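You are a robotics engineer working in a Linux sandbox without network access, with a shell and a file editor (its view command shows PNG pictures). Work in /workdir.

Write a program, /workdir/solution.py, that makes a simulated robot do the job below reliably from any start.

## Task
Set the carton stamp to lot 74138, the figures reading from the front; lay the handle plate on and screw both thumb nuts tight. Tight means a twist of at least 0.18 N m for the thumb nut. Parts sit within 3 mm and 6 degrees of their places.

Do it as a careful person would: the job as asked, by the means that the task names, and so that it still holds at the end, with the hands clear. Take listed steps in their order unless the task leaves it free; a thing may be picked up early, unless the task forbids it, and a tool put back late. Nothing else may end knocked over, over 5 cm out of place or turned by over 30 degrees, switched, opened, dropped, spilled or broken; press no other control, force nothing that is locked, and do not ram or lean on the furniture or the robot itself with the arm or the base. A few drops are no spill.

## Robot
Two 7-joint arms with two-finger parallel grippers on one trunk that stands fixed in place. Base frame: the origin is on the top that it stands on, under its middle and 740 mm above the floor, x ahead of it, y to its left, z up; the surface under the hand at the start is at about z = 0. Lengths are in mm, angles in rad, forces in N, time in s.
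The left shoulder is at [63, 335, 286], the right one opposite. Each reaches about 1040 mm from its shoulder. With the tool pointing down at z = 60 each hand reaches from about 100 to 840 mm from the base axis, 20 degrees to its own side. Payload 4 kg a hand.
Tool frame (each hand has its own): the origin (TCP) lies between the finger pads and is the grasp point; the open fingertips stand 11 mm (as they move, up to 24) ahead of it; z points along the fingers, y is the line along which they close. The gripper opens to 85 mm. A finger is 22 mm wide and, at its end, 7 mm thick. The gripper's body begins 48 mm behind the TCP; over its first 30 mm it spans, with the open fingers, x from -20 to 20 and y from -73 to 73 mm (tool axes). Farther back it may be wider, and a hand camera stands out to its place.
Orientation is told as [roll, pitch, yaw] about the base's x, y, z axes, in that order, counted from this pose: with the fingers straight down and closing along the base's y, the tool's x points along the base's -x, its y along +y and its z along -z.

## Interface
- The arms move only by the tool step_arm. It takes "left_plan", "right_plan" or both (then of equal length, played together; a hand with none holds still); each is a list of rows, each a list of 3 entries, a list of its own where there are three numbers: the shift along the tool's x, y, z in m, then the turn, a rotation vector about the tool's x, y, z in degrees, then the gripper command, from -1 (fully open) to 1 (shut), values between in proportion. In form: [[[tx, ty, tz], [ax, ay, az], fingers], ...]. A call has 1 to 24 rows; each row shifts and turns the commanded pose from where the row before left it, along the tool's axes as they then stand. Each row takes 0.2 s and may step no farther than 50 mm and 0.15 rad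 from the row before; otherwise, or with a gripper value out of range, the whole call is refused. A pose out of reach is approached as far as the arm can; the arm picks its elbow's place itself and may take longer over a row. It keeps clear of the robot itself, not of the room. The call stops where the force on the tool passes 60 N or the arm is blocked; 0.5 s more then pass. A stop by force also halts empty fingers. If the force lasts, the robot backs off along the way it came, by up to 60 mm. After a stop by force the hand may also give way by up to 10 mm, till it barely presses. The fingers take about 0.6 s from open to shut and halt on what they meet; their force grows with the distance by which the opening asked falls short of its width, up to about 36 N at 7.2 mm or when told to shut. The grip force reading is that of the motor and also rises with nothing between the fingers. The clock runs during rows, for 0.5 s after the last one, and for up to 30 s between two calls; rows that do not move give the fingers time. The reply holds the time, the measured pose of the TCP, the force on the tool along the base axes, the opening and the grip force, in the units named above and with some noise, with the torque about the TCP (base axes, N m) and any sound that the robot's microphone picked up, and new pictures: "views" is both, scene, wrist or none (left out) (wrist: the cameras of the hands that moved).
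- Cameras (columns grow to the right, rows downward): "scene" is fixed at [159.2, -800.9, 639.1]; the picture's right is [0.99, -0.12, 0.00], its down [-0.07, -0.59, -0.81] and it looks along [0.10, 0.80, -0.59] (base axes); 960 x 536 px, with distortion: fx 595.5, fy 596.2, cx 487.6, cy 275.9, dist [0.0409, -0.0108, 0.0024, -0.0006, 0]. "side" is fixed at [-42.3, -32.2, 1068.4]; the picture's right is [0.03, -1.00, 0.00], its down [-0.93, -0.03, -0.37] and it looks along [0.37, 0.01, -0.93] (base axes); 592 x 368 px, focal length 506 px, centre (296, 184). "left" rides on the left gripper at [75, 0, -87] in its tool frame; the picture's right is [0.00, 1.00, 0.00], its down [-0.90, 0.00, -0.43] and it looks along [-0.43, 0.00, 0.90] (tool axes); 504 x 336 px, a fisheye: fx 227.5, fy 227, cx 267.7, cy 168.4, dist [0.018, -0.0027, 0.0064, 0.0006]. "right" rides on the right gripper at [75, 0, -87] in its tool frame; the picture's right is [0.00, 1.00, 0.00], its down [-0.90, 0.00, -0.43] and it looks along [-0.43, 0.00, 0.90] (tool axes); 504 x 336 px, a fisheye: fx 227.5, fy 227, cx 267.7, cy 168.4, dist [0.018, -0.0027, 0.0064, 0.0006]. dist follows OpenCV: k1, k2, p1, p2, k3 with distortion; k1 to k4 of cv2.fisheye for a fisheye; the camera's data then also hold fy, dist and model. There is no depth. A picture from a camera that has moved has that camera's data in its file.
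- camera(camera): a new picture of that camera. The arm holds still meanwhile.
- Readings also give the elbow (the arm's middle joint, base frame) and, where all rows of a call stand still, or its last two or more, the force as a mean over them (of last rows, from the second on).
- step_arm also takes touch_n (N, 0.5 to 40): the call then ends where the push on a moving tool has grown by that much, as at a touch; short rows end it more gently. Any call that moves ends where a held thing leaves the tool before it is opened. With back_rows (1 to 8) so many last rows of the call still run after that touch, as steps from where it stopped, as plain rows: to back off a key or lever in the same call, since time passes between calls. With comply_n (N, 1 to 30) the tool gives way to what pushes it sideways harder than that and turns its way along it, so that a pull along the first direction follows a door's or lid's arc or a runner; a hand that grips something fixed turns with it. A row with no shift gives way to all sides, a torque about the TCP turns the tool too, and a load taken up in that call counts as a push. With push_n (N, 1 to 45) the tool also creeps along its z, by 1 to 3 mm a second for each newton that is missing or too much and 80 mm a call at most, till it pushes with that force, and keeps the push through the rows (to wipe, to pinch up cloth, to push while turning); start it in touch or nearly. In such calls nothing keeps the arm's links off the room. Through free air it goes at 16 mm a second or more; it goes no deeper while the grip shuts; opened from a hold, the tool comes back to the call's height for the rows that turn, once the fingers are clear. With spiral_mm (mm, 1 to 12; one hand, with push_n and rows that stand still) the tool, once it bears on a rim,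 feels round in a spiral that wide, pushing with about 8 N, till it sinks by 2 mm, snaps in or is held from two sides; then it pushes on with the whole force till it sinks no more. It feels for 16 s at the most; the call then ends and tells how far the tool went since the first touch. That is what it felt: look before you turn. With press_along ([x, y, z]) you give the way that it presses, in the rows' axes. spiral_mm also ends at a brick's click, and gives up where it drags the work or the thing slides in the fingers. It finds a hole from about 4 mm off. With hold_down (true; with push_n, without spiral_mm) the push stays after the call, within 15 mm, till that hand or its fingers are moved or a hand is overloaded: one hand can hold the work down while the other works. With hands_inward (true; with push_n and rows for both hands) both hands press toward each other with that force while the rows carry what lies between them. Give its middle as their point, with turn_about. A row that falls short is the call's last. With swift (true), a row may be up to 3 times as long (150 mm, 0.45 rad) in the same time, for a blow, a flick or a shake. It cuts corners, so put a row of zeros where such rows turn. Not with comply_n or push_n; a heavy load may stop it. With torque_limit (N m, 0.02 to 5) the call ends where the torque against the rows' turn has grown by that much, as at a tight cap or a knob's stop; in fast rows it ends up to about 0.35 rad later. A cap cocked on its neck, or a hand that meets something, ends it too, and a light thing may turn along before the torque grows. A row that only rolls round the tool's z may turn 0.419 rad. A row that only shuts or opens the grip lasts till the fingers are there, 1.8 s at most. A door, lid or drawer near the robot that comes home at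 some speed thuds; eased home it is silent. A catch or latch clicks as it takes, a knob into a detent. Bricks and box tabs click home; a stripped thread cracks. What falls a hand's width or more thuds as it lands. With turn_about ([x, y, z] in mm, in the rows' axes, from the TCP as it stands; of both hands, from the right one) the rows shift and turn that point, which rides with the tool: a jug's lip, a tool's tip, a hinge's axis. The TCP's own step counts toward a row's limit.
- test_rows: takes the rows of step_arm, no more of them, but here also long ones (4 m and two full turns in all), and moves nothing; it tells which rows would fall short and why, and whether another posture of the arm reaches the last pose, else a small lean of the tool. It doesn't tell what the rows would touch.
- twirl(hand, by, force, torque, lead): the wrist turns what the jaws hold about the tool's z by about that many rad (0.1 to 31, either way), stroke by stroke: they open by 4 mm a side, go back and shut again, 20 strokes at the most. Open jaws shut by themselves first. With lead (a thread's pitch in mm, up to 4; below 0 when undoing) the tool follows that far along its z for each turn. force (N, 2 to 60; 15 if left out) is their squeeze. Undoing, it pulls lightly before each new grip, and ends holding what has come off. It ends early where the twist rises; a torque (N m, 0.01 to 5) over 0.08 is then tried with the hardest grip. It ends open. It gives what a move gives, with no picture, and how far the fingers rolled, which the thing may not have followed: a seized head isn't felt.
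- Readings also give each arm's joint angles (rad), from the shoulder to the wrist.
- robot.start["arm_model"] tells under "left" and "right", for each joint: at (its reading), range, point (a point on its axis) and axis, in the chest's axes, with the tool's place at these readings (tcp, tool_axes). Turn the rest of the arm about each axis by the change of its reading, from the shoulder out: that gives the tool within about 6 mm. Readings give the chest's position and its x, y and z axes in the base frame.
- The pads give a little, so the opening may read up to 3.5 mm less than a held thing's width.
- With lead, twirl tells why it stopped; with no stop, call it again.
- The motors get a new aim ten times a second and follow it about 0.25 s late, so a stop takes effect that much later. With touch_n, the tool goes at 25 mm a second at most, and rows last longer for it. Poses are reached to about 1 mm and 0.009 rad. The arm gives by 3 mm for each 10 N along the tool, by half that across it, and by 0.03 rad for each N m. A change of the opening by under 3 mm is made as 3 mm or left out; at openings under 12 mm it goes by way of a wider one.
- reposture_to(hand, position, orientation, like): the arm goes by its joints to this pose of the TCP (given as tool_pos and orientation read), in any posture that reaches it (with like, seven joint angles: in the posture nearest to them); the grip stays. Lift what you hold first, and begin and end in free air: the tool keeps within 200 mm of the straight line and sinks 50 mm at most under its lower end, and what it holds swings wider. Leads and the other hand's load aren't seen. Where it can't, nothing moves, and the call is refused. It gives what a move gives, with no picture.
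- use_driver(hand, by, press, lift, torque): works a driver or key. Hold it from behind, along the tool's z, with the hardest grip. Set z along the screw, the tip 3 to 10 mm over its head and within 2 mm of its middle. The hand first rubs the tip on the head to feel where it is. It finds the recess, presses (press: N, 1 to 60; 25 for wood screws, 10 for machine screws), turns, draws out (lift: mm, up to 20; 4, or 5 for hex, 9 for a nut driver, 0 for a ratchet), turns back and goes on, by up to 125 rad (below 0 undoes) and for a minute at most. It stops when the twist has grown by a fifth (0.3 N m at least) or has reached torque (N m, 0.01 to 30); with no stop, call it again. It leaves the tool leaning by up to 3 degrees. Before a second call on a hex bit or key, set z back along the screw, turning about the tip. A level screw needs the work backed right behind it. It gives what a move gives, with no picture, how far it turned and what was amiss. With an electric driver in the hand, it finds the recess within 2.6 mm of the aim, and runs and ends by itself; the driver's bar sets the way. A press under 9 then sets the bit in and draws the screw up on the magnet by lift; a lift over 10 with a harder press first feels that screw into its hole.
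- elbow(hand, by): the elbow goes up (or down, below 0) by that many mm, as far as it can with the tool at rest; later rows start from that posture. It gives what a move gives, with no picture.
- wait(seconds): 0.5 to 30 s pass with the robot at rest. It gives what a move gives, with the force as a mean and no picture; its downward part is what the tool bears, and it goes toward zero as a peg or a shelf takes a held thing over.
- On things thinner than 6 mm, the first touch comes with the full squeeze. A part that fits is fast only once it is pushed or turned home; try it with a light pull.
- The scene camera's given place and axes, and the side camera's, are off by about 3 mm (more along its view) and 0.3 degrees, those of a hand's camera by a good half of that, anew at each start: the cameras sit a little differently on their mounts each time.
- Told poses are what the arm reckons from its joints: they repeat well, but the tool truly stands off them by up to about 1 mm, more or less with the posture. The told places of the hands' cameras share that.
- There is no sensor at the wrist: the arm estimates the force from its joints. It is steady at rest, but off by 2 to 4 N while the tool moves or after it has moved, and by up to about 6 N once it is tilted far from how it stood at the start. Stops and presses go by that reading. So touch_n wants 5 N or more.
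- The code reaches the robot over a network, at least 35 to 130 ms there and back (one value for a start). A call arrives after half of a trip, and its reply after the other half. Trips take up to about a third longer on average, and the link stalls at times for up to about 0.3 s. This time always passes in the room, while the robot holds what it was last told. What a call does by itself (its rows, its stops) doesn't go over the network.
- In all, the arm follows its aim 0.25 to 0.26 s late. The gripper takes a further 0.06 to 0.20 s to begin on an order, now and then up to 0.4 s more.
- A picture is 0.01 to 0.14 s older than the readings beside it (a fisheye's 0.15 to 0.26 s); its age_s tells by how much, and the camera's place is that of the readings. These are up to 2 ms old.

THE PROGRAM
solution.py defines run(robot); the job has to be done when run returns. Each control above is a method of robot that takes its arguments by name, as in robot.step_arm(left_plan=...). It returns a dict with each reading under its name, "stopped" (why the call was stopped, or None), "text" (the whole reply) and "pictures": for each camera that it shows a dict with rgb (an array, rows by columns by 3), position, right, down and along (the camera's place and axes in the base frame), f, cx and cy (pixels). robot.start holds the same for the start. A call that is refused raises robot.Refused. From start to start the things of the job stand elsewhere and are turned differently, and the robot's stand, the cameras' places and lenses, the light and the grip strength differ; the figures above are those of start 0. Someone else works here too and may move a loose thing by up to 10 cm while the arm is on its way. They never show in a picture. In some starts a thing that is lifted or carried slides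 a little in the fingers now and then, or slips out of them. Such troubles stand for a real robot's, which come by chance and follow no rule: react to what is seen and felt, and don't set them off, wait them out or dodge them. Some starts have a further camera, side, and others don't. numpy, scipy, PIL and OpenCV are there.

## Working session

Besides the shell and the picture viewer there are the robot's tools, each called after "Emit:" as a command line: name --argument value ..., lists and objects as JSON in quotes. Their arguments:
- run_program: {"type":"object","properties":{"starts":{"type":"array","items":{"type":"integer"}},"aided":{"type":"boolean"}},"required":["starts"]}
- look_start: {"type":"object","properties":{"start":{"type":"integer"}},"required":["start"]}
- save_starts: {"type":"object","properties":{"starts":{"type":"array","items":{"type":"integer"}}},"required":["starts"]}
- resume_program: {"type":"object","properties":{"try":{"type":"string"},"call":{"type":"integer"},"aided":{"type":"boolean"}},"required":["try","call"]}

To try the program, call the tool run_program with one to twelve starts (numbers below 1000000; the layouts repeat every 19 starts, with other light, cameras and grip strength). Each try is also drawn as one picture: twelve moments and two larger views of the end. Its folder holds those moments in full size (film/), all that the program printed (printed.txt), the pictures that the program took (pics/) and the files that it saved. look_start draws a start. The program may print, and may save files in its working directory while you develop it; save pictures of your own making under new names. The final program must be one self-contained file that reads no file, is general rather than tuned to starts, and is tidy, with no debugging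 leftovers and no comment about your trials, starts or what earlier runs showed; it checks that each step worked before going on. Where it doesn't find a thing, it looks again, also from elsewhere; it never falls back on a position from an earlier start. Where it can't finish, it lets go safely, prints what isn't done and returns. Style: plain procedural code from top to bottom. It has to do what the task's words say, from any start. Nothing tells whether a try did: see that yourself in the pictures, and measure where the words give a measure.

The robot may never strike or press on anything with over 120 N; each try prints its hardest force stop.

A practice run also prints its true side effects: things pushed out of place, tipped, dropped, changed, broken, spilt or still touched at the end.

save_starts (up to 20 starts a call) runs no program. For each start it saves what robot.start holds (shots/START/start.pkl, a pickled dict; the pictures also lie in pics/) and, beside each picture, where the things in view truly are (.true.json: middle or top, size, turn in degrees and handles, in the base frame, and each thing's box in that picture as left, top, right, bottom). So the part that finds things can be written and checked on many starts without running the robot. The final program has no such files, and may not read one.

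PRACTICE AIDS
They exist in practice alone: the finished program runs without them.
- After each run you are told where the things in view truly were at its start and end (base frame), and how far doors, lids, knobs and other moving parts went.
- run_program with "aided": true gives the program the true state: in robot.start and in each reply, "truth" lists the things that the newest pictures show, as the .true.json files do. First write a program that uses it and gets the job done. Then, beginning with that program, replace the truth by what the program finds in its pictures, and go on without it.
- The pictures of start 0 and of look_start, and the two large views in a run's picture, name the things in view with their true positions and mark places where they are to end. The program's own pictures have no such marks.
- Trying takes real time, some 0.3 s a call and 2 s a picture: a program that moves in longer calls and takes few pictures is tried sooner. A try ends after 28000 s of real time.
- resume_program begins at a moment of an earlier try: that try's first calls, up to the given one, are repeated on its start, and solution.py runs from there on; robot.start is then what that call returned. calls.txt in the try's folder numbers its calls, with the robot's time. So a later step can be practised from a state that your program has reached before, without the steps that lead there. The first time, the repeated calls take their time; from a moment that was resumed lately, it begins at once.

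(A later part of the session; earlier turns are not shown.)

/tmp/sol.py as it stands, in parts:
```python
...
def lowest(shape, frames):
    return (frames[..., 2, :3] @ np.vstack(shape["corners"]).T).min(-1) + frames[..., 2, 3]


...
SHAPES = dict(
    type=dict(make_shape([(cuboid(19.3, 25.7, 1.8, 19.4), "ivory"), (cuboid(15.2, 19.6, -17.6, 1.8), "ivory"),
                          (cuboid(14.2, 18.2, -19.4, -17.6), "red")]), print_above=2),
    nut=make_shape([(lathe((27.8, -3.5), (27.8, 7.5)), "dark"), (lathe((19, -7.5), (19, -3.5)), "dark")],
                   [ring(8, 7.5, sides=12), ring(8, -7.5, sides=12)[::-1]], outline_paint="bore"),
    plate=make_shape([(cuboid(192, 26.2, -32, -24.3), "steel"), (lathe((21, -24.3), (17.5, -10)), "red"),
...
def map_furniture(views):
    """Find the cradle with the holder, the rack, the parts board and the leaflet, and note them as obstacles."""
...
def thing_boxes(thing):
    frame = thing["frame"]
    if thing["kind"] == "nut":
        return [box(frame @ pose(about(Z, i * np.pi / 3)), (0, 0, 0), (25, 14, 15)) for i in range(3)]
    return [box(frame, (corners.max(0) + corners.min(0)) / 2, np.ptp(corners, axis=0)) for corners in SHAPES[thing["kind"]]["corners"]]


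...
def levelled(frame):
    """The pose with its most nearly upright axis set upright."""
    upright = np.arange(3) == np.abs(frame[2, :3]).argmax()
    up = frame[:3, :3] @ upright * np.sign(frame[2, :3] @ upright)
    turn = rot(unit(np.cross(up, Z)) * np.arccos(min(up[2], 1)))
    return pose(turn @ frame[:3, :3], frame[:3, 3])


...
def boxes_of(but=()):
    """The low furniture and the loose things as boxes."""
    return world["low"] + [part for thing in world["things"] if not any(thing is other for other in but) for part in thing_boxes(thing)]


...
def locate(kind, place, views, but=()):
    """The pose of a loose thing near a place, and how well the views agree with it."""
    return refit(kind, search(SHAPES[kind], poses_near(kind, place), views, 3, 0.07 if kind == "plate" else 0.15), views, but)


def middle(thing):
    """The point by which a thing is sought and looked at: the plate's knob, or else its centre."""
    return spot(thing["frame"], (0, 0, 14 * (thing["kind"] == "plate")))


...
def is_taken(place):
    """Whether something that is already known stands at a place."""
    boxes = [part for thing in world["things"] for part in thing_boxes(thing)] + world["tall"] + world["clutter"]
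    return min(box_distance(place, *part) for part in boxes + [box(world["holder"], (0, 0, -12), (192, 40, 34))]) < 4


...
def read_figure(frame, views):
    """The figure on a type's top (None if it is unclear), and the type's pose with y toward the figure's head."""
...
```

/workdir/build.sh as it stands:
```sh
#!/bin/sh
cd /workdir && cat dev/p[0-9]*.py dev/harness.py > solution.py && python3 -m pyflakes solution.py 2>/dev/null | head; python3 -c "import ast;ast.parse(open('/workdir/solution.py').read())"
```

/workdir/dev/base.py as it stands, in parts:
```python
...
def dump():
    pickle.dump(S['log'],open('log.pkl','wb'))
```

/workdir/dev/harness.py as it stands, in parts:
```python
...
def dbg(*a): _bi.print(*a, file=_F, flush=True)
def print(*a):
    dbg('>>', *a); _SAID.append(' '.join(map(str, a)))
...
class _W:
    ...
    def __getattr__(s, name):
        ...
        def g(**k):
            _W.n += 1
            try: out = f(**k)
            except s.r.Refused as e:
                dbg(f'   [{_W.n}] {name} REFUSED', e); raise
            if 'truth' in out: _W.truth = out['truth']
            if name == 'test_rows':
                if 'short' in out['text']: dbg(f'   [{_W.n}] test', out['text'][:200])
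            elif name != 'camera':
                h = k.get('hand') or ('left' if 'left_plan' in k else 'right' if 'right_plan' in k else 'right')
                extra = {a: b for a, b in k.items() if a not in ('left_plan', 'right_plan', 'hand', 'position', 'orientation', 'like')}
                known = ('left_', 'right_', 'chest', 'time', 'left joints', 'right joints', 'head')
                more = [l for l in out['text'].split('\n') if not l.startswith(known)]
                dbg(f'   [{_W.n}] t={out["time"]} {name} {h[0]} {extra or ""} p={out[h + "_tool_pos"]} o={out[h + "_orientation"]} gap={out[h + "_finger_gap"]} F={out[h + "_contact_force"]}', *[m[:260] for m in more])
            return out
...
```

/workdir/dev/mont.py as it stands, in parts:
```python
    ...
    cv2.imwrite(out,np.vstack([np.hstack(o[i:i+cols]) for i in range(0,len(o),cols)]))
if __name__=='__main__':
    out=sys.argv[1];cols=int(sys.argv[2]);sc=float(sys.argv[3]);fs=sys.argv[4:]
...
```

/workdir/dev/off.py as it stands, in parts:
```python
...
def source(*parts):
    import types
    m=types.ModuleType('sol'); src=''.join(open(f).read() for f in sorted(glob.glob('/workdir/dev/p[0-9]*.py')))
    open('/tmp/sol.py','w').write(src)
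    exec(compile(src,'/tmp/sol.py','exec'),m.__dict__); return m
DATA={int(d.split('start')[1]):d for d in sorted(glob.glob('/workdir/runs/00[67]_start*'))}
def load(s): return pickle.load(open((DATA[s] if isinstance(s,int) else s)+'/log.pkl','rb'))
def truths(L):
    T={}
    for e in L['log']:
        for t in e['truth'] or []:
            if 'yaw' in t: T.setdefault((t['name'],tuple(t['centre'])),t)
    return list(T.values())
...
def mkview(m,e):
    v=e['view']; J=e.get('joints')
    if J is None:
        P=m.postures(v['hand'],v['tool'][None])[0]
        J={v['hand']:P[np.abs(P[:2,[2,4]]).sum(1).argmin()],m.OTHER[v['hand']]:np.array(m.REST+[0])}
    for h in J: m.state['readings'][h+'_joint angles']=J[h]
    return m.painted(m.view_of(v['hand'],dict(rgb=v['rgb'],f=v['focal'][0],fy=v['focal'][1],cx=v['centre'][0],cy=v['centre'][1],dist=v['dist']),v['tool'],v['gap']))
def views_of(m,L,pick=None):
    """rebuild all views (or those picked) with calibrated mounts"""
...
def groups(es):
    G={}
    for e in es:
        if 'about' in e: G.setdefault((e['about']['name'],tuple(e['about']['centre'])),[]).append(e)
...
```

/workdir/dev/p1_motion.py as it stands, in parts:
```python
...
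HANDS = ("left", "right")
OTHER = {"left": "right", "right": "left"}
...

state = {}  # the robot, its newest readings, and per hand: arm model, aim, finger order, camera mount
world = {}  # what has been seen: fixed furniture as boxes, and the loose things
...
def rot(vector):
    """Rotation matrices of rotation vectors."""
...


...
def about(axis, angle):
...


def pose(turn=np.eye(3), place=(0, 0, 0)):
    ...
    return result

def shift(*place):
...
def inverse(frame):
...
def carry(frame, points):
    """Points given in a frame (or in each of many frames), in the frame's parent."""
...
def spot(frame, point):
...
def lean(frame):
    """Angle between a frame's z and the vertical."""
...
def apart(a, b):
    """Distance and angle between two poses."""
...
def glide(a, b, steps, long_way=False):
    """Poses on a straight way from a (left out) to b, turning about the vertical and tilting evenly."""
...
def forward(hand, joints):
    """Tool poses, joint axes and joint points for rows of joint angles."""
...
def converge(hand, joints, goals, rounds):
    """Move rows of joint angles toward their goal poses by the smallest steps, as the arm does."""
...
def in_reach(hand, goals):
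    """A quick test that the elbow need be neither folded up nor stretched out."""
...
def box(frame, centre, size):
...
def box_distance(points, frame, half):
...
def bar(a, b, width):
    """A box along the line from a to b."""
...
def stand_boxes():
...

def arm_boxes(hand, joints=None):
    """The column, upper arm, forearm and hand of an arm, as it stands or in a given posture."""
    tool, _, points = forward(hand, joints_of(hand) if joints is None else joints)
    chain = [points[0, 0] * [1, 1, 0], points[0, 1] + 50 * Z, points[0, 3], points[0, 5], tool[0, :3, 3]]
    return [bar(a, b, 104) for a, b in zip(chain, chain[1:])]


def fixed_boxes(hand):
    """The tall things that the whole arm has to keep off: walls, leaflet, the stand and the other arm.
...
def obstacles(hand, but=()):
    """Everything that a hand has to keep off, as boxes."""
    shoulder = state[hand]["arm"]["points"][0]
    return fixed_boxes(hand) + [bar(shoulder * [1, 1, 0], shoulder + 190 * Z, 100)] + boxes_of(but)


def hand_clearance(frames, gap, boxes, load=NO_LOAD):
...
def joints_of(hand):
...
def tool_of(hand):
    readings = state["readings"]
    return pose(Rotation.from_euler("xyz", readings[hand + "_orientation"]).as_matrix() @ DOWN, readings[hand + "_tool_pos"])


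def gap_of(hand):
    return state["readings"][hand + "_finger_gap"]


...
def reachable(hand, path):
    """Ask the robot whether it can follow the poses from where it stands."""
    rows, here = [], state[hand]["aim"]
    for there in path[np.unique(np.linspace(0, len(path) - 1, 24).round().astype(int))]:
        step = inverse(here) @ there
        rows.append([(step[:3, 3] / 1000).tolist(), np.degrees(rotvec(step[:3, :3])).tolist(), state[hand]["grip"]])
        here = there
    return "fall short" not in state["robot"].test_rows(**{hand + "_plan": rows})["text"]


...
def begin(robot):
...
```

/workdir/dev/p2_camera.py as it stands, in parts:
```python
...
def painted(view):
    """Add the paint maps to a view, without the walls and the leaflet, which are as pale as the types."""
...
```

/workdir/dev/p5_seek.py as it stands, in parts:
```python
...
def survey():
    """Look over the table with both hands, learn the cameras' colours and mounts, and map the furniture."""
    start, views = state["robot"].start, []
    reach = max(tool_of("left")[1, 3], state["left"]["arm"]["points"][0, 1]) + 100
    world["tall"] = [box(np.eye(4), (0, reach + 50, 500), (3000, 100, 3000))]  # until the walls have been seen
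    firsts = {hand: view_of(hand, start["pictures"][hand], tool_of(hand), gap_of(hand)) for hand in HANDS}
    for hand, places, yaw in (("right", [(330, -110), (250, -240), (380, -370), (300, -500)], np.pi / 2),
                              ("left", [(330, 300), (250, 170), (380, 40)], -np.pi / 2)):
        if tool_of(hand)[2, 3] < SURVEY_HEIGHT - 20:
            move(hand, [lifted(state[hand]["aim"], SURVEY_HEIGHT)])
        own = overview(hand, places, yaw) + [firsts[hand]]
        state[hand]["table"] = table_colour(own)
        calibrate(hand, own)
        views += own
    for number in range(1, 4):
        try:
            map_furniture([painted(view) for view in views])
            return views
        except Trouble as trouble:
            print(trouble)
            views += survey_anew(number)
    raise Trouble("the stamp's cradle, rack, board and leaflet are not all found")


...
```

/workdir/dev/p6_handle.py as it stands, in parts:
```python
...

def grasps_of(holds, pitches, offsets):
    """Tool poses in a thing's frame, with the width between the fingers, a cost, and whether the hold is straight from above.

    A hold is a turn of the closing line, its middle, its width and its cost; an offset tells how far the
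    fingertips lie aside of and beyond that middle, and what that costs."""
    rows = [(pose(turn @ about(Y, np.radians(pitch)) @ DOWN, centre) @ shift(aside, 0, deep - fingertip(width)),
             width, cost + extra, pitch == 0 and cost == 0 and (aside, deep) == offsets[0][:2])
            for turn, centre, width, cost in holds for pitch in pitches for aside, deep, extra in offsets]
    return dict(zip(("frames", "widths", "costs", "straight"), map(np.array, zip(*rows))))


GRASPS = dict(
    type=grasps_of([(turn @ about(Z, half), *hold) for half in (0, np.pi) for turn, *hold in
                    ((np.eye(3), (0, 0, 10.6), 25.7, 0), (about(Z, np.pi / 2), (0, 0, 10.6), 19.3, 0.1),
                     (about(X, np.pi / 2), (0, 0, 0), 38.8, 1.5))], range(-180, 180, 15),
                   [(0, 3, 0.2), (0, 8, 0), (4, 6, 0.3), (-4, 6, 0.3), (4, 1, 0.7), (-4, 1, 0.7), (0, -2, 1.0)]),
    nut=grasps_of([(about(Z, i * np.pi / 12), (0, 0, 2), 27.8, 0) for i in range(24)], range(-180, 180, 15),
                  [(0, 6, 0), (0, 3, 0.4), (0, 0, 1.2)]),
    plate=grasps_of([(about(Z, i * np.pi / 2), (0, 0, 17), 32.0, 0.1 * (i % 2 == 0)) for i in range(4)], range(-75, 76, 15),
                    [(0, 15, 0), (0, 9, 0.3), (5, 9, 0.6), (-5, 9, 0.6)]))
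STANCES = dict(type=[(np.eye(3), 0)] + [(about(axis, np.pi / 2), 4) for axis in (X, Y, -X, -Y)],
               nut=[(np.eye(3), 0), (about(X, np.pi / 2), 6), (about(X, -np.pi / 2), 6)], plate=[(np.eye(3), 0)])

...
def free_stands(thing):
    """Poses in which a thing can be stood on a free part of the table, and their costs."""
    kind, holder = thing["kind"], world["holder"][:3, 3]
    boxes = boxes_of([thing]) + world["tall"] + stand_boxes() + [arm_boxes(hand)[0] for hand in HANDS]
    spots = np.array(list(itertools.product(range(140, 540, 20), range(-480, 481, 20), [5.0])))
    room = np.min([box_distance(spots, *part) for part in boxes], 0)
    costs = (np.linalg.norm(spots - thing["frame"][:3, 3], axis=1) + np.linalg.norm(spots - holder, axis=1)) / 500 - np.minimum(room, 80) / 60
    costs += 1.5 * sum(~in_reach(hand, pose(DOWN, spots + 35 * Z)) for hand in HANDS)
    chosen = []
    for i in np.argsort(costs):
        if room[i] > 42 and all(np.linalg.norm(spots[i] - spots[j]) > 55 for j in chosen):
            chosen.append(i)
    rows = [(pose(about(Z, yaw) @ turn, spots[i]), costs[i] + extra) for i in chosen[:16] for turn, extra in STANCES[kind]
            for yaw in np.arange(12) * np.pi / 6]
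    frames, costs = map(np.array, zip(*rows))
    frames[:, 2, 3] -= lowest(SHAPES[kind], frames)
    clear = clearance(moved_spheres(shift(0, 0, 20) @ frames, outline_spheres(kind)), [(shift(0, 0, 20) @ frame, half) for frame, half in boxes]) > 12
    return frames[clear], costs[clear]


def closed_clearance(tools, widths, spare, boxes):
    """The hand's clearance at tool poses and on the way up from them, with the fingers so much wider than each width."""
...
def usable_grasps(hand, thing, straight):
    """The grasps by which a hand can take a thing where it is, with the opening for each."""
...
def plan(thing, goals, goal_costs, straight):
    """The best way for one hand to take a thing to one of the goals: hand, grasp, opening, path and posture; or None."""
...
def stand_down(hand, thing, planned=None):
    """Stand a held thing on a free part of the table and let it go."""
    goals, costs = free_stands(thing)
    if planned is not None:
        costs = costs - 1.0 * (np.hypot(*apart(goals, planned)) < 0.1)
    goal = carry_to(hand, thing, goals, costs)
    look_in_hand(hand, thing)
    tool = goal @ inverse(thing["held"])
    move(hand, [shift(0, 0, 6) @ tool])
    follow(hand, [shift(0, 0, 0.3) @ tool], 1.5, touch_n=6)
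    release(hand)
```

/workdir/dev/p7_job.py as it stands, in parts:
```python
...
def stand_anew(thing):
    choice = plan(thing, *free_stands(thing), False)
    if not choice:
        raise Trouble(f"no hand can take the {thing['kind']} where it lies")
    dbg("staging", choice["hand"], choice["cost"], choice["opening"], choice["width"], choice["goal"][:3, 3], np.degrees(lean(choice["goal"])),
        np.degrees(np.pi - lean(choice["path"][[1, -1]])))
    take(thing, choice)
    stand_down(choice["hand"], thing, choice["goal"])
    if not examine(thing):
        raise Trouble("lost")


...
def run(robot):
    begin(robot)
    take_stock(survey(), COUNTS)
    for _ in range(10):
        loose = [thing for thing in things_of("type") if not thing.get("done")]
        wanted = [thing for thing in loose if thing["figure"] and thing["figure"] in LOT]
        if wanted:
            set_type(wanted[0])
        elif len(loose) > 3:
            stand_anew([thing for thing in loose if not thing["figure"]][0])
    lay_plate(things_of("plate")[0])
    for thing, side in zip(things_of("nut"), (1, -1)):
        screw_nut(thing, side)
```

```bash
cd /workdir && cat > dev/mkworlds.py <<'E'
import sys,time; sys.path.insert(0,'dev')
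from off import *
m=source(); m.dbg=lambda *a:None
N=dict(seven='7',four='4',one='1',three='3',eight='8')
out={}
for s in list(DATA)[int(sys.argv[1])::2]:
    L=load(s); es=views_of(m,L); m.map_furniture([e['v'] for e in es[:5]]); W=m.world
    things=[]
    T=truths(dict(log=L['log'][:5])); seen=set()
    for t,vs in groups(es):
        kind={'f':'type','h':'plate'}.get(t['name'][0],'nut' if 'nut' in t['name'] else None)
        if not kind: continue
        vs=[m.painted(v) for v in vs]
        F,q=m.locate(kind,np.array(t['centre'])+(0,0,10*(kind=='plate')),vs)
        if q<0.3 or np.linalg.norm(F[:3,3]-t['centre'])>4: continue
        fig=None
        if kind=='type': F=m.read_figure(F,vs)[1]; fig=N[t['name'].split()[1]]
        things.append(dict(kind=kind,frame=F,figure=fig)); seen.add((t['name'],tuple(t['centre'])))
    for t in T:
        kind={'f':'type','h':'plate'}.get(t['name'][0],'nut' if 'nut' in t['name'] else None)
        if kind and (t['name'],tuple(t['centre'])) not in seen:
            ax=m.X if t['foot_top_z'][1]>22 or kind!='type' else m.Y
            F=m.pose(m.about(m.Z,np.radians(t['yaw']))@m.about(ax,np.radians(t['tilt'])),t['centre'])
            print(s,'guess',t['name'],t['tilt'])
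            things.append(dict(kind=kind,frame=F,figure=N.get(t['name'].split()[1],'0') if kind=='type' else None))
    for p,f in zip([(-75,35,30.4),(75,35,30.4),(-25,-35,30.4)],'025'):
        F=W['rack']@m.shift(*p)
        if all(np.linalg.norm(F[:3,3]-t['frame'][:3,3])>20 for t in things) and sum(t['kind']=='type' for t in things)<8: things.append(dict(kind='type',frame=F,figure=f))
    out[s]=dict(start=L['start'],world={k:W[k] for k in('holder','rack','tall','low','clutter')},things=things)
pickle.dump(out,open(f'dev/worlds{sys.argv[1]}.pkl','wb'))
E
export OMP_NUM_THREADS=1; python3 dev/mkworlds.py 0 > /tmp/o0 2>&1 & python3 dev/mkworlds.py 1 > /tmp/o1 2>&1; wait; cat /tmp/o0 /tmp/o1 | grep -v "zero\|two\|five"
cat > dev/mock.py <<'E'
"""kinematic mock of the robot with true perception: tests planning and job logic only"""
import sys,time,copy,traceback; sys.path.insert(0,'/workdir/dev')
from off import *
from scipy.spatial.transform import Rotation
WORLDS={}
for i in (0,1): WORLDS.update(pickle.load(open(f'/workdir/dev/worlds{i}.pkl','rb')))
class Refused(Exception): pass
class Mock:
    Refused=Refused
    def __init__(s,m,W,things):
        s.m=m; s.W=W; s.start=dict(W['start']); s.start['pictures']={h:None for h in m.HANDS}
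        s.q={h:np.array(s.start[h+'_joint angles']) for h in m.HANDS}; s.gap={h:85.3 for h in m.HANDS}; s.t=0; s.things=things; s.held={}; s.n=dict(swing=0,snap=0,step=0); s.min=99; s.notes=[]
    def tool(s,h): return s.m.forward(h,s.q[h])[0][0]
    def reply(s,stopped=None,text=''):
        r=dict(stopped=stopped,text=text,time=s.t,pictures={h:None for h in s.m.HANDS})
        for h in s.m.HANDS:
            T=s.tool(h); r[h+'_tool_pos']=T[:3,3].tolist(); r[h+'_orientation']=Rotation.from_matrix(T[:3,:3]@s.m.DOWN).as_euler('xyz').tolist()
            r[h+'_joint angles']=s.q[h].tolist(); r[h+'_finger_gap']=s.gap[h]; r[h+'_contact_force']=[0,0,0]
        return r
    def walk(s,h,rows,do):
        m=s.m; q=s.q[h].copy(); T=s.tool(h); lo,hi=m.state[h]['arm']['range'].T
        for sh,tu,g in rows:
            if do and (np.linalg.norm(sh)>0.0501 or np.linalg.norm(tu)>np.degrees(0.15)): raise Refused('row')
            G=T@m.pose(m.rot(np.radians(tu)),np.array(sh)*1000)
            for P in m.glide(T,G,1+int(np.linalg.norm(sh)/0.05+np.linalg.norm(tu)/8)): q=np.clip(m.converge(h,q[None],P[None],4)[0],lo,hi)
            T=G; d,a=m.apart(m.forward(h,q)[0][0],T)
            if d>2 or a>0.02:
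                if do: s.q[h]=q; s.notes.append('SHORT')
                return False
            if do:
                s.q[h]=q; s.t+=0.2; s.grip(h,g); s.check(h)
        return True
    def check(s,h):
        m=s.m; T=s.tool(h)
        if h in s.held: s.held[h][0]['frame']=T@s.held[h][1]
        B=s.W['world']['tall']+s.W['world']['low']+m.stand_boxes()+m.arm_boxes(m.OTHER[h],s.q[m.OTHER[h]])+[b for t in s.things if not(h in s.held and t is s.held[h][0]) and not t.get('done') for b in m.thing_boxes(t)]
        c=m.hand_clearance(T[None],s.gap[h],B)[0]
        if c<-0.5: s.notes.append(f'HIT{c:.1f}@{T[:3,3].round()}')
    def grip(s,h,g):
        m=s.m; want=42.5*(1-g); T=s.tool(h)
        if h in s.held:
            if want>s.gap[h]+1:
                t=s.held.pop(h)[0]; s.gap[h]=want; p=m.carry(m.inverse(s.W['world']['holder']),t['frame'][None,:3,3])[0]
                if abs(p[0])<85 and abs(p[1])<3:
                    t['frame'][2,3]=dict(type=26.1,plate=77.7,nut=61)[t['kind']]; t['done']=True
            return
        if want<s.gap[h]:
            for t in s.things:
                c=m.spot(t['frame'],(0,0,dict(type=5,nut=2,plate=17)[t['kind']])); l=m.spot(m.inverse(T),c)
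                if abs(l[1])<7 and abs(l[0])<14 and 0<l[2]<36:
                    a=np.abs(T[:3,1]@t['frame'][:3,:3]).argmax(); w=dict(type=(19.3,25.7,38.8)[a],nut=27.8,plate=32)[t['kind']]
                    if want<w: s.gap[h]=w-2; s.held[h]=(t,m.inverse(T)@t['frame']); return
        s.gap[h]=want
    def step_arm(s,left_plan=None,right_plan=None,**o):
        h='left' if left_plan else 'right'; s.n['step']+=1; s.t+=0.6
        assert len(left_plan or right_plan)<=24
        return s.reply(None if s.walk(h,left_plan or right_plan,True) else 'short')
    def test_rows(s,left_plan=None,right_plan=None):
        h='left' if left_plan else 'right'
        return s.reply(text='ok' if s.walk(h,left_plan or right_plan,False) else 'fall short')
    def reposture_to(s,hand,position,orientation,like):
        s.t+=1+np.abs(s.q[hand]-like).max()/0.4; s.n['swing']+=1
        for q in np.linspace(s.q[hand],like,20): s.q[hand]=q; s.check(hand)
        return s.reply()
    def wait(s,seconds): s.t+=seconds; return s.reply()
    def camera(s,camera): s.n['snap']+=1; return s.reply()
    def twirl(s,hand,**k): s.t+=10; s.grip(hand,0.15); return s.reply(text='the twist has reached 0.25')
def rig(m,W,things,verbose):
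    R=Mock(m,W,things); m.dbg=(lambda *a:print('  ',*a)) if verbose else (lambda *a:None); m.print=lambda *a:(R.notes.append(' '.join(map(str,a))),m.dbg('>>',*a))
    m.view_of=lambda hand,p,tool,gap:dict(hand=hand,tool=tool,gap=gap,camera=tool@m.NOMINAL_MOUNT)
    m.painted=lambda v:v; m.table_colour=lambda p:0; m.calibrate=lambda *a:None
    m.map_furniture=lambda v:m.world.update(copy.deepcopy(W['world']))
    def near(kind,p): return min([t for t in things if t['kind']==kind],key=lambda t:np.linalg.norm(m.middle(t)-p))
    m.sightings=lambda kind,views,count,near=None:[dict(kind=kind,frame=t['frame'].copy(),score=1,dbg=0) for t in things if t['kind']==kind and not m.is_taken(m.middle(t))][:count]
    m.locate=lambda kind,p,views,but=():(near(kind,p)['frame'].copy(),.6)
    m.refit=lambda kind,g,views,but=():(near(kind,m.middle(dict(kind=kind,frame=g[0])))['frame'].copy() if kind!='nut' else m.pose(g[0][:3,:3],near(kind,g[0][:3,3])['frame'][:3,3]),.6)
    m.bears_out=lambda v,t:np.linalg.norm(m.middle(near(t['kind'],m.middle(t)))-m.middle(t))<3
    def showing(views,p,but=()):
        o=[]
        for v in views:
            l=m.spot(m.inverse(v['camera']),p)
            if abs(l[0])<1.2*l[2] and -.75*l[2]<l[1]<.35*l[2]: o.append(v)
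        return o
    m.showing=showing
    m.read_figure=lambda F,v:(near('type',F[:3,3])['figure'] if m.lean(F)<.9 else None,F)
    def align(shape,F,views,*a,**k):
        h=views[0]['hand']
        return (R.held[h][0]['frame'].copy() if h in R.held and shape is m.SHAPES[R.held[h][0]['kind']] else F.copy()),.6
    m.align=align
    return R
def shuffle(m,W,things,rng):
    """move some things to random free places"""
    for t in things:
        if rng.random()<0.5 and (t['kind']!='type' or t['figure'] in m.LOT):
            for _ in range(60):
                F=t['frame'].copy(); F[:2,3]+=rng.uniform(-75,75,2)
                turn=m.levelled(F)[:3,:3] if t['kind']!='type' else m.about([m.X,m.Y][rng.integers(2)],rng.choice([0,1,1,2,3])*np.pi/2)
                if t['kind']=='nut': turn=np.eye(3)
                F[:3,:3]=m.about(m.Z,rng.uniform(0,7))@turn; F[2,3]-=m.lowest(m.SHAPES[t['kind']],F)
                B=W['world']['tall']+W['world']['low']+m.stand_boxes()+[m.box(np.eye(4),(60,y,50),(110,110,100)) for y in(330,-330)]+[b for u in things if u is not t for b in m.thing_boxes(u)]
                P=m.carry(F,m.SHAPES[t['kind']]['edges'][:,:3])
                if min(m.box_distance(P,*b).min() for b in B)>8 and F[0,3]>110: t['frame']=F; break
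if __name__=='__main__':
    verbose='-v' in sys.argv
    for a in [a for a in sys.argv[1:] if a[0]!='-']:
        s,seed=(list(map(int,a.split(':')))+[0])[:2]
        m=source(); W=WORLDS[s]; things=copy.deepcopy(W['things'])
        if seed: shuffle(m,W,things,np.random.default_rng(seed*100+s))
        R=rig(m,W,things,verbose); t0=time.time()
        try: m.run(R); res='ran'
        except m.Trouble as e: res='TROUBLE '+str(e)
        except Exception: res=traceback.format_exc()
        print(a,res,'done',sum(bool(t.get('done')) for t in things),f'sim{R.t:.0f} cpu{time.time()-t0:.0f}',R.n,list(dict.fromkeys(R.notes))[:5],flush=True)
E
python3 dev/mock.py -v 0 2>&1 | tail -60
```

```text
3 guess figure seven type 90
4 guess figure seven type 0
4 guess figure one type 90
     in hand type [-0.  0.  0.] [ 0. -0. -0.] 0.6
     in hand type [-0. -0.  0.] [ 0.  0. -0.] 0.6
     holder [347.88 -20.45  28.  ] -89.96 0.6
     in hand type [ 0. -0. -0.] [-0. -0. -0.] 0.6
     holder [347.88 -20.45  28.  ] -89.96 0.6
     want [347.85  21.55  79.35]
     DEPTH None [-0. -0. -9.]
     seated True [-0. -0. -0.]
   staging left 5.2488205900395375 39.3 19.3 [220.   -20.    12.85] 89.99999999999999 [0.89 0.  ]
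     in hand type [-0. -0.  0.] [ 0. -0. -0.] 0.6
     in hand type [ 0. -0. -0.] [-0.  0.  0.] 0.6
   staging left 4.012093745347567 45.7 25.7 [220.    80.     9.65] 89.99999999999999 [0. 0.]
     in hand type [ 0. -0.  0.] [ 0.  0. -0.] 0.6
     in hand type [ 0.  0. -0.] [-0. -0.  0.] 0.6
   staging right 2.492860562142475 39.3 19.3 [220.  -20.   19.4] 1.2074182697257333e-06 [30. 60.]
     in hand type [ 0.  0. -0.] [ 0. -0. -0.] 0.6
     in hand type [-0.  0. -0.] [-0.  0. -0.] 0.6
   direct right 0.6638941140987593 45.7
     in hand type [0. 0. 0.] [-0. -0.  0.] 0.6
     in hand type [-0. -0.  0.] [ 0. -0.  0.] 0.6
     holder [347.88 -20.45  28.  ] -89.96 0.6
     in hand type [ 0.  0. -0.] [-0.  0. -0.] 0.6
     holder [347.88 -20.45  28.  ] -89.96 0.6
     want [347.88 -20.45  79.34]
     DEPTH None [-0.  0. -9.]
     seated True [-0. -0. -0.]
   staging right 3.9358947358658063 45.7 25.7 [220.    80.     9.65] 89.99999999999999 [0. 0.]
     in hand type [-0. -0.  0.] [ 0. -0.  0.] 0.6
     in hand type [ 0.  0. -0.] [ 0. -0.  0.] 0.6
   direct left 2.2969107267734454 52.0
     in hand plate [-0.  0. -0.] [0. 0. 0.] 0.6
     in hand plate [-0. -0. -0.] [-0.  0. -0.] 0.6
     in hand plate [ 0.  0. -0.] [ 0. -0. -0.] 0.6
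     in hand plate [-0.  0. -0.] [-0. -0.  0.] 0.6
     DEPTH None [ -0.  -0. -27.]
     in hand plate [ 0.  0. -0.] [ 0. -0. -0.] 0.6
     plate [347.88 -20.45  77.7 ] 0.0011287685162782032
   staging right 4.02263532618238 47.8 27.8 [ 220.  -100.     7.5] 0.0 [27.28 15.  ]
     in hand nut [0. 0. 0.] [ 0. -0.  0.] 0.6
     in hand nut [ 0. -0.  0.] [ 0. -0. -0.] 0.6
   direct right 0.9029139410062899 47.8
     in hand nut [ 0. -0.  0.] [ 0. -0. -0.] 0.6
     in hand nut [ 0. -0.  0.] [-0. -0.  0.] 0.6
     DEPTH None [ -0.  -0. -20.]
     in hand nut [-0. -0. -0.] [-0.  0.  0.] 0.6
   TWIRL the twist has reached 0.25
   TWIRL the twist has reached 0.25
   TWIRL the twist has reached 0.25
   staging right 2.2334260138632396 47.8 27.8 [220.  -80.    7.5] 0.0 [13.35 30.  ]
     in hand nut [ 0. -0. -0.] [ 0. -0. -0.] 0.6
     in hand nut [-0.  0. -0.] [ 0. -0.  0.] 0.6
   direct right 0.6872910416605851 47.8
     in hand nut [-0. -0. -0.] [ 0. -0.  0.] 0.6
     in hand nut [0. 0. 0.] [-0. -0.  0.] 0.6
     DEPTH None [ -0.   0. -20.]
     in hand nut [-0.  0. -0.] [-0.  0. -0.] 0.6
   TWIRL the twist has reached 0.25
   TWIRL the twist has reached 0.25
   TWIRL the twist has reached 0.25
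0 ran done 7 sim464 cpu21 {'swing': 16, 'snap': 102, 'step': 199} []
```

```bash
cd /workdir && cat > /tmp/t4.py <<'E'
import sys; sys.path.insert(0,'dev')
from mock import *
for s in list(WORLDS)[int(sys.argv[1])::2]:
    m=source(); W=WORLDS[s]; things=copy.deepcopy(W['things']); R=rig(m,W,things,False)
    m.begin(R); m.map_furniture(0); m.world['things']=things
    for h in m.HANDS: R.q[h]=np.array(m.REST+[0.])
    m.state['readings']=R.reply()
    for t in things:
        if m.lean(t['frame'])<.1: continue
        G,c=m.free_stands(t); up=m.lean(G)<.1; t0=time.time()
        o=m.plan(t,G[up],c[up],False); n=[len(m.usable_grasps(h,t,False)[0]) for h in m.HANDS]
        tl=[np.degrees(np.pi-m.lean(t['frame']@m.usable_grasps(h,t,False)[0])).max(initial=0).round() for h in m.HANDS]
        print(s,t['kind'],t['frame'][:3,3].round(),'z',t['frame'][:3,2].round(1),n,*tl,None if not o else (o['hand'][0],round(o['cost'],1).item(),*np.degrees(np.pi-m.lean(o['path'][[1,-1]])).round().tolist()),round(time.time()-t0))
E
export OMP_NUM_THREADS=1; python3 /tmp/t4.py 0 > /tmp/o0 2>&1 & python3 /tmp/t4.py 1 > /tmp/o1 2>&1; wait; cat /tmp/o0 /tmp/o1 | tr -s ' ' | cut -c1-230
```

```text
0 nut [ 279. -382. 11.] z [-0.1 -0.7 0.7] [2, 26] 25.0 42.0 ('r', 3.9, 27.0, 15.0) 1
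0 plate [ 276. -249. 41.] z [-0.1 -0.2 1. ] [60, 60] 65.0 65.0 ('l', 1.5, 11.0, 0.0) 1
0 nut [ 397. -166. 12.] z [0. 0.7 0.7] [57, 63] 43.0 43.0 ('l', 2.9, 28.0, 15.0) 3
0 type [216. 260. 11.] z [-1. 0.1 -0. ] [28, 85] 61.0 61.0 None 1
0 type [452. 288. 10.] z [0.9 0.4 0. ] [97, 31] 45.0 45.0 ('l', 3.1, 30.0, 60.0) 1
0 type [310. 403. 15.] z [-0.4 0.9 0. ] [106, 14] 60.0 31.0 None 1
11 plate [ 345. -216. 22.] z [0. 1. 0.1] [16, 16] 56.0 56.0 ('r', 3.0, 26.0, 60.0) 1
11 nut [ 374. -156. 10.] z [0.2 0. 1. ] [119, 125] 38.0 42.0 ('r', 2.4, 13.0, 0.0) 3
3 nut [ 226. -261. 12.] z [-0.7 0. 0.7] [19, 4] 27.0 27.0 ('l', 4.3, 19.0, 30.0) 2
3 type [375. 74. 10.] z [-0.6 -0.8 0.1] [36, 41] 41.0 46.0 ('l', 4.1, 26.0, 60.0) 1
3 type [303. 338. 10.] z [-0.2 1. 0. ] [45, 43] 60.0 30.0 None 1
7 type [207. 163. 10.] z [-1. -0.2 -0. ] [46, 114] 60.0 60.0 ('r', 3.1, 30.0, 60.0) 1
7 type [208. 243. 10.] z [-1. -0.3 -0. ] [23, 95] 60.0 60.0 ('r', 5.6, 30.0, 60.0) 1
7 type [481. 255. 19.] z [ 0. -0. -1.] [16, 0] 45.0 0.0 None 1
10 type [279. -37. 20.] z [-0. -0.6 0.8] [40, 40] 39.0 39.0 ('r', 2.4, 9.0, 45.0) 2
10 type [113. 135. 14.] z [-1. 0.2 -0. ] [29, 100] 60.0 60.0 ('r', 3.5, 30.0, 60.0) 2
15 plate [ 308. -546. 46.] z [-0. -0.2 1. ] [12, 112] 67.0 68.0 ('r', 2.8, 13.0, 15.0) 1
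15 type [215. -38. 18.] z [-0. -0.6 0.8] [34, 30] 24.0 39.0 ('l', 2.8, 9.0, 45.0) 2
15 type [182. 220. 9.] z [-0.5 0.9 -0. ] [15, 48] 59.0 44.0 None 1
6 plate [ 255. -480. 15.] z [ 0. -1. 0.1] [0, 3] 0.0 12.0 None 0
6 type [461. 151. 10.] z [0.2 1. 0. ] [3, 3] 30.0 30.0 None 1
6 type [478. 197. 19.] z [ 0. 0. -1.] [37, 19] 45.0 15.0 None 1
6 type [223. 270. 10.] z [-0.9 0.5 -0. ] [12, 72] 45.0 45.0 None 1
1 type [134. 154. 19.] z [-0. -0. -1.] [19, 67] 60.0 60.0 None 1
1 type [373. 178. 10.] z [-0.6 0.8 0. ] [22, 8] 60.0 15.0 None 1
1 type [332. 324. 11.] z [ 0.5 0.9 -0. ] [34, 28] 44.0 44.0 None 1
14 nut [ 254. -436. 11.] z [-0.6 0.1 0.8] [8, 12] 24.0 27.0 ('l', 4.5, 16.0, 30.0) 1
14 type [213. 209. 10.] z [-1. -0.1 0. ] [38, 100] 45.0 45.0 ('r', 3.4, 30.0, 60.0) 1
14 type [402. 325. 19.] z [ 0. -0. -1.] [75, 27] 45.0 30.0 None 1
5 plate [ 328. -382. 47.] z [ 0. -0.2 1. ] [28, 88] 65.0 65.0 ('r', 1.6, 16.0, 15.0) 1
5 type [151. 119. 10.] z [-1. 0.2 -0. ] [36, 98] 60.0 60.0 None 1
5 type [388. 130. 13.] z [1. 0.2 0.1] [28, 28] 22.0 22.0 None 1
5 type [234. 356. 13.] z [0.2 1. 0. ] [34, 43] 45.0 45.0 None 0
2 nut [ 250. -389. 10.] z [-0.1 -0.6 0.8] [8, 20] 25.0 40.0 ('r', 4.1, 40.0, 0.0) 2
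2 plate [ 230. -190. 22.] z [0.3 1. 0.1] [0, 0] 0.0 0.0 None 0
2 type [297. 112. 10.] z [-1. 0. 0.] [18, 18] 15.0 15.0 None 1
2 type [200. 428. 19.] z [-0. 0. -1.] [9, 10] 60.0 15.0 None 0
12 nut [ 266. -195. 13.] z [0.1 0.7 0.7] [60, 50] 35.0 35.0 ('r', 3.5, 33.0, 15.0) 2
12 type [334. 238. 10.] z [ 0.7 -0.7 -0. ] [9, 9] 30.0 30.0 None 1
12 type [179. 406. 13.] z [-0. 1. -0.] [24, 0] 60.0 0.0 None 0
4 plate [ 331. -442. 17.] z [ 0.8 -0.5 -0.1] [0, 3] 0.0 51.0 ('r', 4.8, 37.0, 60.0) 0
4 type [204. 113. 19.] z [-0. -0.6 0.8] [10, 35] 21.0 39.0 ('r', 2.8, 6.0, 30.0) 1
4 type [328. 154. 12.] z [-0.4 -0.9 -0. ] [50, 66] 46.0 46.0 ('r', 4.5, 46.0, 45.0) 1
4 type [143. 312. 13.] z [-1. -0.3 0. ] [0, 0] 0.0 0.0 None 1
9 type [411. 246. 13.] z [1. 0.1 0. ] [129, 86] 45.0 45.0 ('l', 2.4, 30.0, 60.0) 1
9 type [205. 303. 13.] z [-0. -1. 0.] [0, 6] 0.0 15.0 None 1
```

```bash
cd /workdir && cat > /tmp/t5.py <<'E'
import sys; sys.path.insert(0,'dev')
from mock import *
for s,p in ((4,(143,312)),(9,(205,303)),(6,(461,151)),(2,(230,-190)),(6,(255,-480))):
    m=source(); W=WORLDS[s]; things=copy.deepcopy(W['things']); R=rig(m,W,things,False)
    m.begin(R); m.map_furniture(0); m.world['things']=things
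    for h in m.HANDS: R.q[h]=np.array(m.REST+[0.])
    m.state['readings']=R.reply()
    t=min(things,key=lambda t:np.linalg.norm(t['frame'][:2,3]-p)); G=m.GRASPS[t['kind']]
    print(s,t['frame'].round(2)[:3].tolist())
    h='right'; T=t['frame']@G['frames']; k=(T[:,2,2]<-.35)&m.in_reach(h,T); B=m.obstacles(h,[t])
    print(' reach',k.sum())
    C=np.array([m.closed_clearance(T[k],G['widths'][k],8,[b]) for b in B]); c0=m.closed_clearance(T[k],G['widths'][k],0,[])
    c=np.minimum(C.min(0),c0); best=np.argsort(-c)[:3]
    for i in best: b=B[C[:,i].argmin()]; print('  ',round(c[i],1),'table',round(c0[i],1),'w',G['widths'][k][i],'tz',T[k][i][:3,2].round(2),'box',b[0][:3,3].round(),b[1].round())
E
python3 /tmp/t5.py
```

```text
4 [[0.26, 0.0, -0.97, 143.0], [-0.97, 0.0, -0.26, 312.0], [0.0, 1.0, 0.0, 13.0]]
 reach 154
   -7.4 table 8.2 w 19.3 tz [-0.25 -0.07 -0.97] box [ 60. 333. 168.] [ 52.  52. 168.]
   -7.9 table 6.6 w 38.8 tz [-0.18  0.68 -0.71] box [ 60. 333. 168.] [ 52.  52. 168.]
   -7.9 table 6.6 w 38.8 tz [-0.18  0.68 -0.71] box [ 60. 333. 168.] [ 52.  52. 168.]
9 [[1.0, 0.0, -0.04, 205.0], [-0.04, 0.0, -1.0, 302.74], [-0.0, 1.0, 0.0, 12.86]]
 reach 168
   5.2 table 14.9 w 38.8 tz [-0. -0. -1.] box [281. 236.  11.] [96. 56. 11.]
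   5.1 table 11.9 w 38.8 tz [-0. -0. -1.] box [281. 236.   4.] [105.  65.   4.]
   3.1 table 9.9 w 38.8 tz [-0. -0. -1.] box [281. 236.   4.] [105.  65.   4.]
6 [[0.0, -0.97, 0.23, 461.14], [0.0, 0.23, 0.97, 150.99], [-1.0, -0.0, 0.0, 9.69]]
 reach 176
   1.8 table 5.9 w 38.8 tz [ 0.49 -0.11 -0.87] box [478. 197.  27.] [ 8. 10. 10.]
   1.8 table 5.9 w 38.8 tz [ 0.49 -0.11 -0.87] box [478. 197.  27.] [ 8. 10. 10.]
   1.3 table 11.7 w 38.8 tz [ 0.  0. -1.] box [478. 197.   9.] [10. 13.  9.]
2 [[-0.96, -0.02, 0.28, 229.78], [0.28, -0.08, 0.96, -190.29], [0.0, 1.0, 0.08, 22.33]]
 reach 32
   -3.7 table 13.7 w 32.0 tz [-0.05 -0.18 -0.98] box [ 275. -178.   17.] [12.  7.  8.]
   -3.7 table 13.7 w 32.0 tz [-0.05 -0.18 -0.98] box [ 275. -178.   17.] [12.  7.  8.]
   -4.2 table 6.4 w 32.0 tz [-0.18 -0.62 -0.76] box [ 275. -178.   17.] [12.  7.  8.]
6 [[1.0, -0.01, 0.02, 255.2], [0.02, 0.06, -1.0, -480.06], [0.01, 1.0, 0.06, 15.43]]
 reach 32
   6.1 table 6.1 w 32.0 tz [ 0.01  0.2  -0.98] box [578. -54. 129.] [213. 156.  13.]
   5.1 table 5.1 w 32.0 tz [ 0.01  0.2  -0.98] box [578. -54. 129.] [213. 156.  13.]
   4.1 table 4.1 w 32.0 tz [ 0.01  0.2  -0.98] box [578. -54. 129.] [213. 156.  13.]
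```

Emit:
look_start --start 4

```text
time: 0.0
left_tool_pos: [467.7, 388.7, 285.7]
left_orientation: [0.0, 0.0, -0.005]
left_contact_force: [0.0, 0.0, 0.0]
left_ft_torque: [0.0, 0.0, 0.0]
left_finger_gap: 85.2
left_grasp_force: 0.0
left_joint angles: [0.56, 0.363, 0.988, 1.634, -0.312, 1.314, -2.658]
left_elbow: [195.1, 255.0, 676.9]
right_tool_pos: [374.1, -36.6, 318.2]
right_orientation: [0.0, 0.0, 0.0]
right_contact_force: [0.0, 0.0, 0.0]
right_ft_torque: [0.0, 0.0, 0.0]
right_finger_gap: 85.2
right_grasp_force: 0.1
right_joint angles: [0.66, 0.298, -0.122, 1.47, 0.037, 1.377, 2.36]
right_elbow: [160.0, -259.0, 687.9]
chest position: [0.0, -0.1, 285.8]
chest axes: [[1.0, 0.0, 0.0], [0.0, 1.0, 0.0], [0.0, 0.0, 1.0]]
pictures: runs/008_start4/pics/000_scene.png, runs/008_start4/pics/000_right.png, runs/008_start4/pics/000_left.png, runs/008_start4/pics/000_side.png
```

```bash
cd /workdir && cat > /tmp/t6.py <<'E'
import cv2,numpy as np
a=cv2.imread('shots/4/pics/000_side.png');b=cv2.imread('shots/4/pics/000_left.png');c=cv2.imread('shots/4/pics/000_scene.png')
cv2.imwrite('v1.png',np.vstack([np.hstack([cv2.resize(a[130:368,0:330],(720,520)),cv2.resize(b,(780,520))]),cv2.resize(c[100:400,100:700],(1500,750))]))
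E
python3 /tmp/t6.py
```

```text
(no output)
```

View /workdir/v1.png

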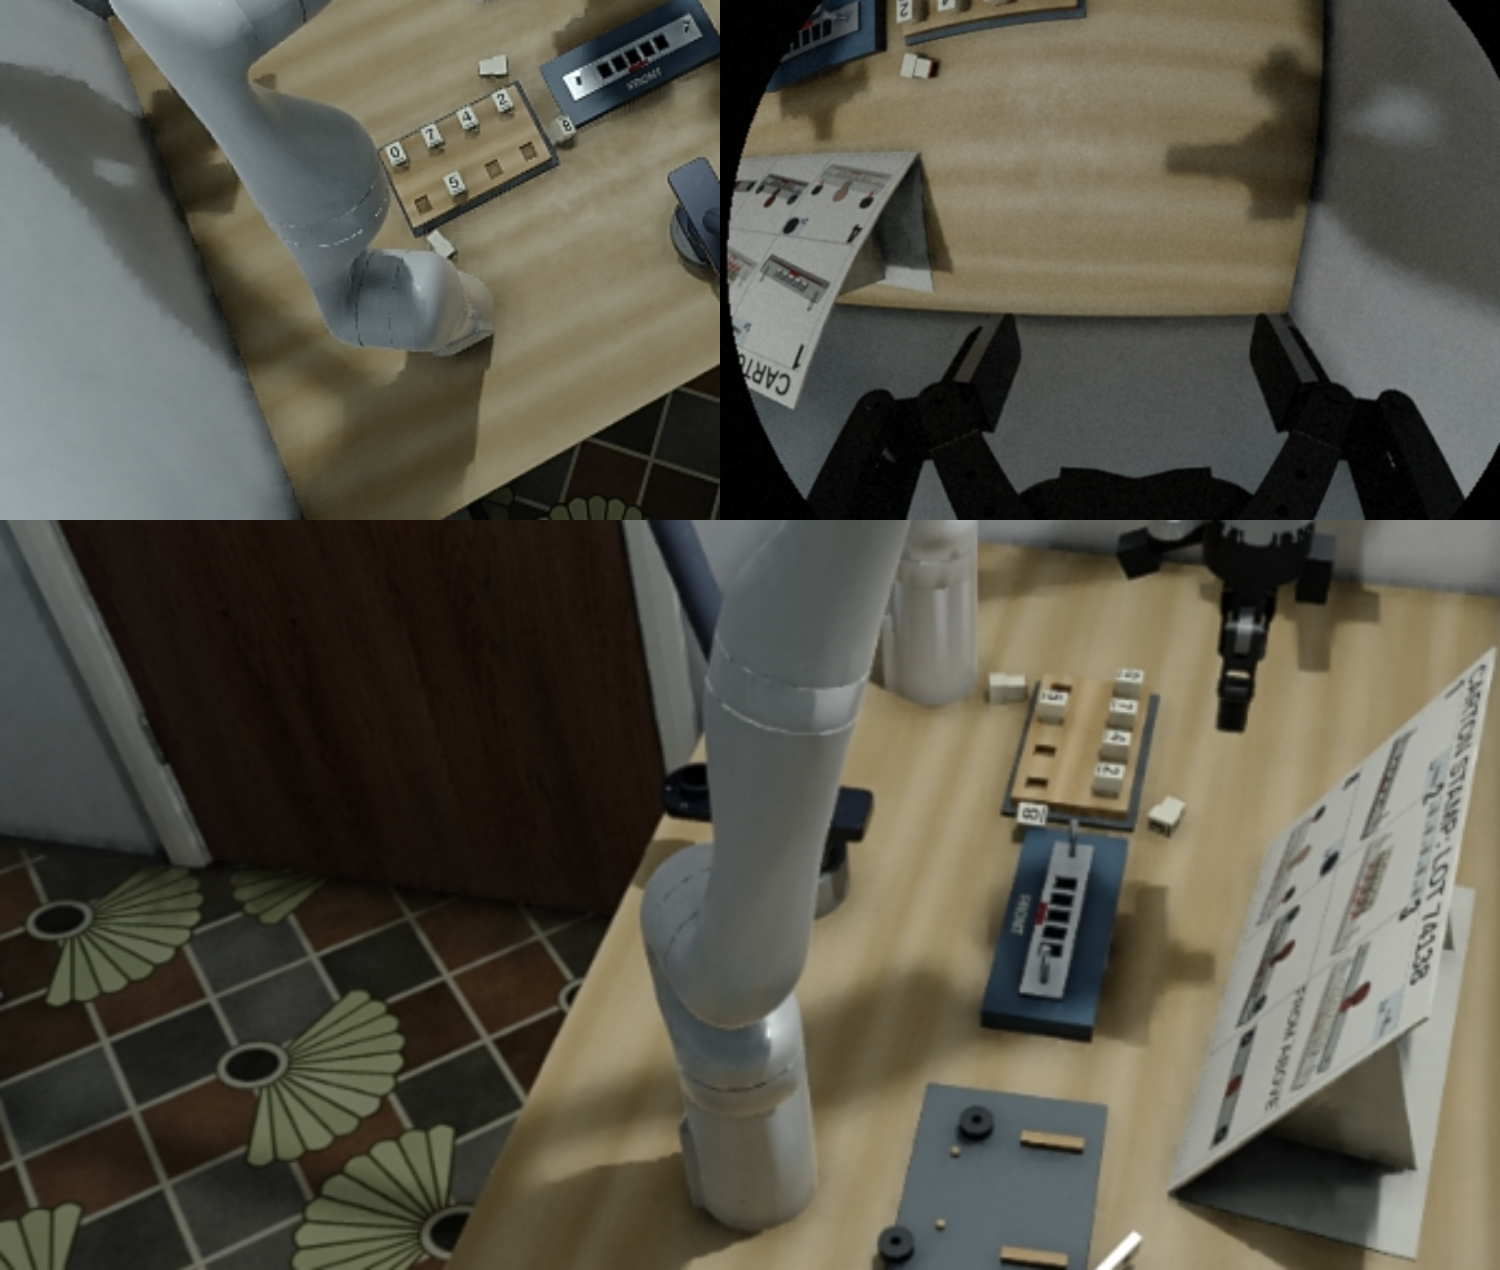

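```bash
cd /workdir && python3 - <<'E'
def rep(a,b):
    global s
    assert s.count(a)>=1,a
    s=s.replace(a,b)
s=open('dev/p1_motion.py').read()
rep('''def arm_boxes(hand, joints=None):
    """The column, upper arm, forearm and hand of an arm, as it stands or in a given posture."""
    tool, _, points = forward(hand, joints_of(hand) if joints is None else joints)
    chain = [points[0, 0] * [1, 1, 0], points[0, 1] + 50 * Z, points[0, 3], points[0, 5], tool[0, :3, 3]]
    return [bar(a, b, 104) for a, b in zip(chain, chain[1:])]
''','''def column_boxes(hand):
    """The round column that carries an arm, with the shoulder on top."""
    foot = state[hand]["arm"]["points"][0] * [1, 1, 0]
    return [box(pose(about(Z, i * np.pi / 4), foot), (0, 0, 170), (98, 41, 340)) for i in range(4)] + [box(shift(*foot), (0, 0, 285), (98, 130, 110))]


def arm_boxes(hand, joints=None):
    """The column, upper arm, forearm and hand of an arm, as it stands or in a given posture."""
    tool, _, points = forward(hand, joints_of(hand) if joints is None else joints)
    chain = [points[0, 1] + 50 * Z, points[0, 3], points[0, 5], tool[0, :3, 3]]
    return column_boxes(hand) + [bar(a, b, 104) for a, b in zip(chain, chain[1:])]
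''')
rep('''    shoulder = state[hand]["arm"]["points"][0]
    return fixed_boxes(hand) + [bar(shoulder * [1, 1, 0], shoulder + 190 * Z, 100)] + boxes_of(but)
''','''    return fixed_boxes(hand) + column_boxes(hand) + boxes_of(but)
''')
open('dev/p1_motion.py','w').write(s)
s=open('dev/p6_handle.py').read()
rep('[arm_boxes(hand)[0] for hand in HANDS]','column_boxes("left") + column_boxes("right")')
rep('''def grasps_of(holds, pitches, offsets):''','''def grasps_of(kind, holds, pitches, offsets):''')
rep('''    return dict(zip(("frames", "widths", "costs", "straight"), map(np.array, zip(*rows))))
''','''    frames, widths, costs, straight = map(np.array, zip(*rows))
    fits = np.zeros(len(rows), bool)
    for width in set(widths):
        fits[widths == width] = hand_clearance(shift(0, 0, 500) @ frames[widths == width], width + 3, thing_boxes(dict(kind=kind, frame=shift(0, 0, 500)))) > 0
    return dict(frames=frames[fits], widths=widths[fits], costs=costs[fits], straight=straight[fits])
''')
rep('type=grasps_of([','type=grasps_of("type", ['); rep('nut=grasps_of([','nut=grasps_of("nut", ['); rep('plate=grasps_of([','plate=grasps_of("plate", [')
rep('''(about(X, np.pi / 2), (0, 0, 0), 38.8, 1.5))]''','''(np.eye(3), (0, 0, -11), 19.6, 0.8), (about(Z, np.pi / 2), (0, 0, -11), 15.2, 0.8), (about(X, np.pi / 2), (0, 0, 0), 38.8, 1.2))]''')
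rep('range(-75, 76, 15)','range(-105, 106, 15)')
rep('''plate=[(np.eye(3), 0)])''','''plate=[(np.eye(3), 0), (about(X, 1.5), 4), (about(X, -1.5), 4)])''')
open('dev/p6_handle.py','w').write(s)
s=open('dev/p7_job.py').read()
rep('''    choice = plan(thing, *free_stands(thing), False)
''','''    goals, costs = free_stands(thing)
    upright = lean(goals) < 0.1
    choice = plan(thing, goals[upright], costs[upright], False) or plan(thing, goals[~upright], costs[~upright], False)
''')
rep("for _ in range(10):","for _ in range(16):")
open('dev/p7_job.py','w').write(s)
E
./build.sh; export OMP_NUM_THREADS=1; python3 dev/mock.py 4 9 1 > /tmp/o0 2>&1 & python3 dev/mock.py 6 3 11 > /tmp/o1 2>&1; wait; cat /tmp/o0 /tmp/o1 | cut -c1-300; python3 -c "
import sys; sys.path.insert(0,'dev')
from off import *
m=source(); print({k:(len(g['frames']),g['straight'].sum()) for k,g in m.GRASPS.items()})"
```

```text
4 TROUBLE the fingers did not close on the type done 4 sim192 cpu11 {'swing': 4, 'snap': 49, 'step': 91} ['HIT-6.7@[160. 317.  39.]']
9 ran done 7 sim479 cpu31 {'swing': 11, 'snap': 119, 'step': 241} []
1 TROUBLE no camera can be brought to look there done 0 sim45 cpu2 {'swing': 1, 'snap': 13, 'step': 17} ['the right arm finds no way to another posture']
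6 ran done 7 sim495 cpu36 {'swing': 1, 'snap': 126, 'step': 258} ['the left arm finds no way to another posture']
3 ran done 8 sim392 cpu18 {'swing': 7, 'snap': 90, 'step': 167} []
11 ran done 8 sim336 cpu13 {'swing': 8, 'snap': 78, 'step': 139} []
{'type': (1338, np.int64(2)), 'nut': (1728, np.int64(24)), 'plate': (214, np.int64(2))}
```

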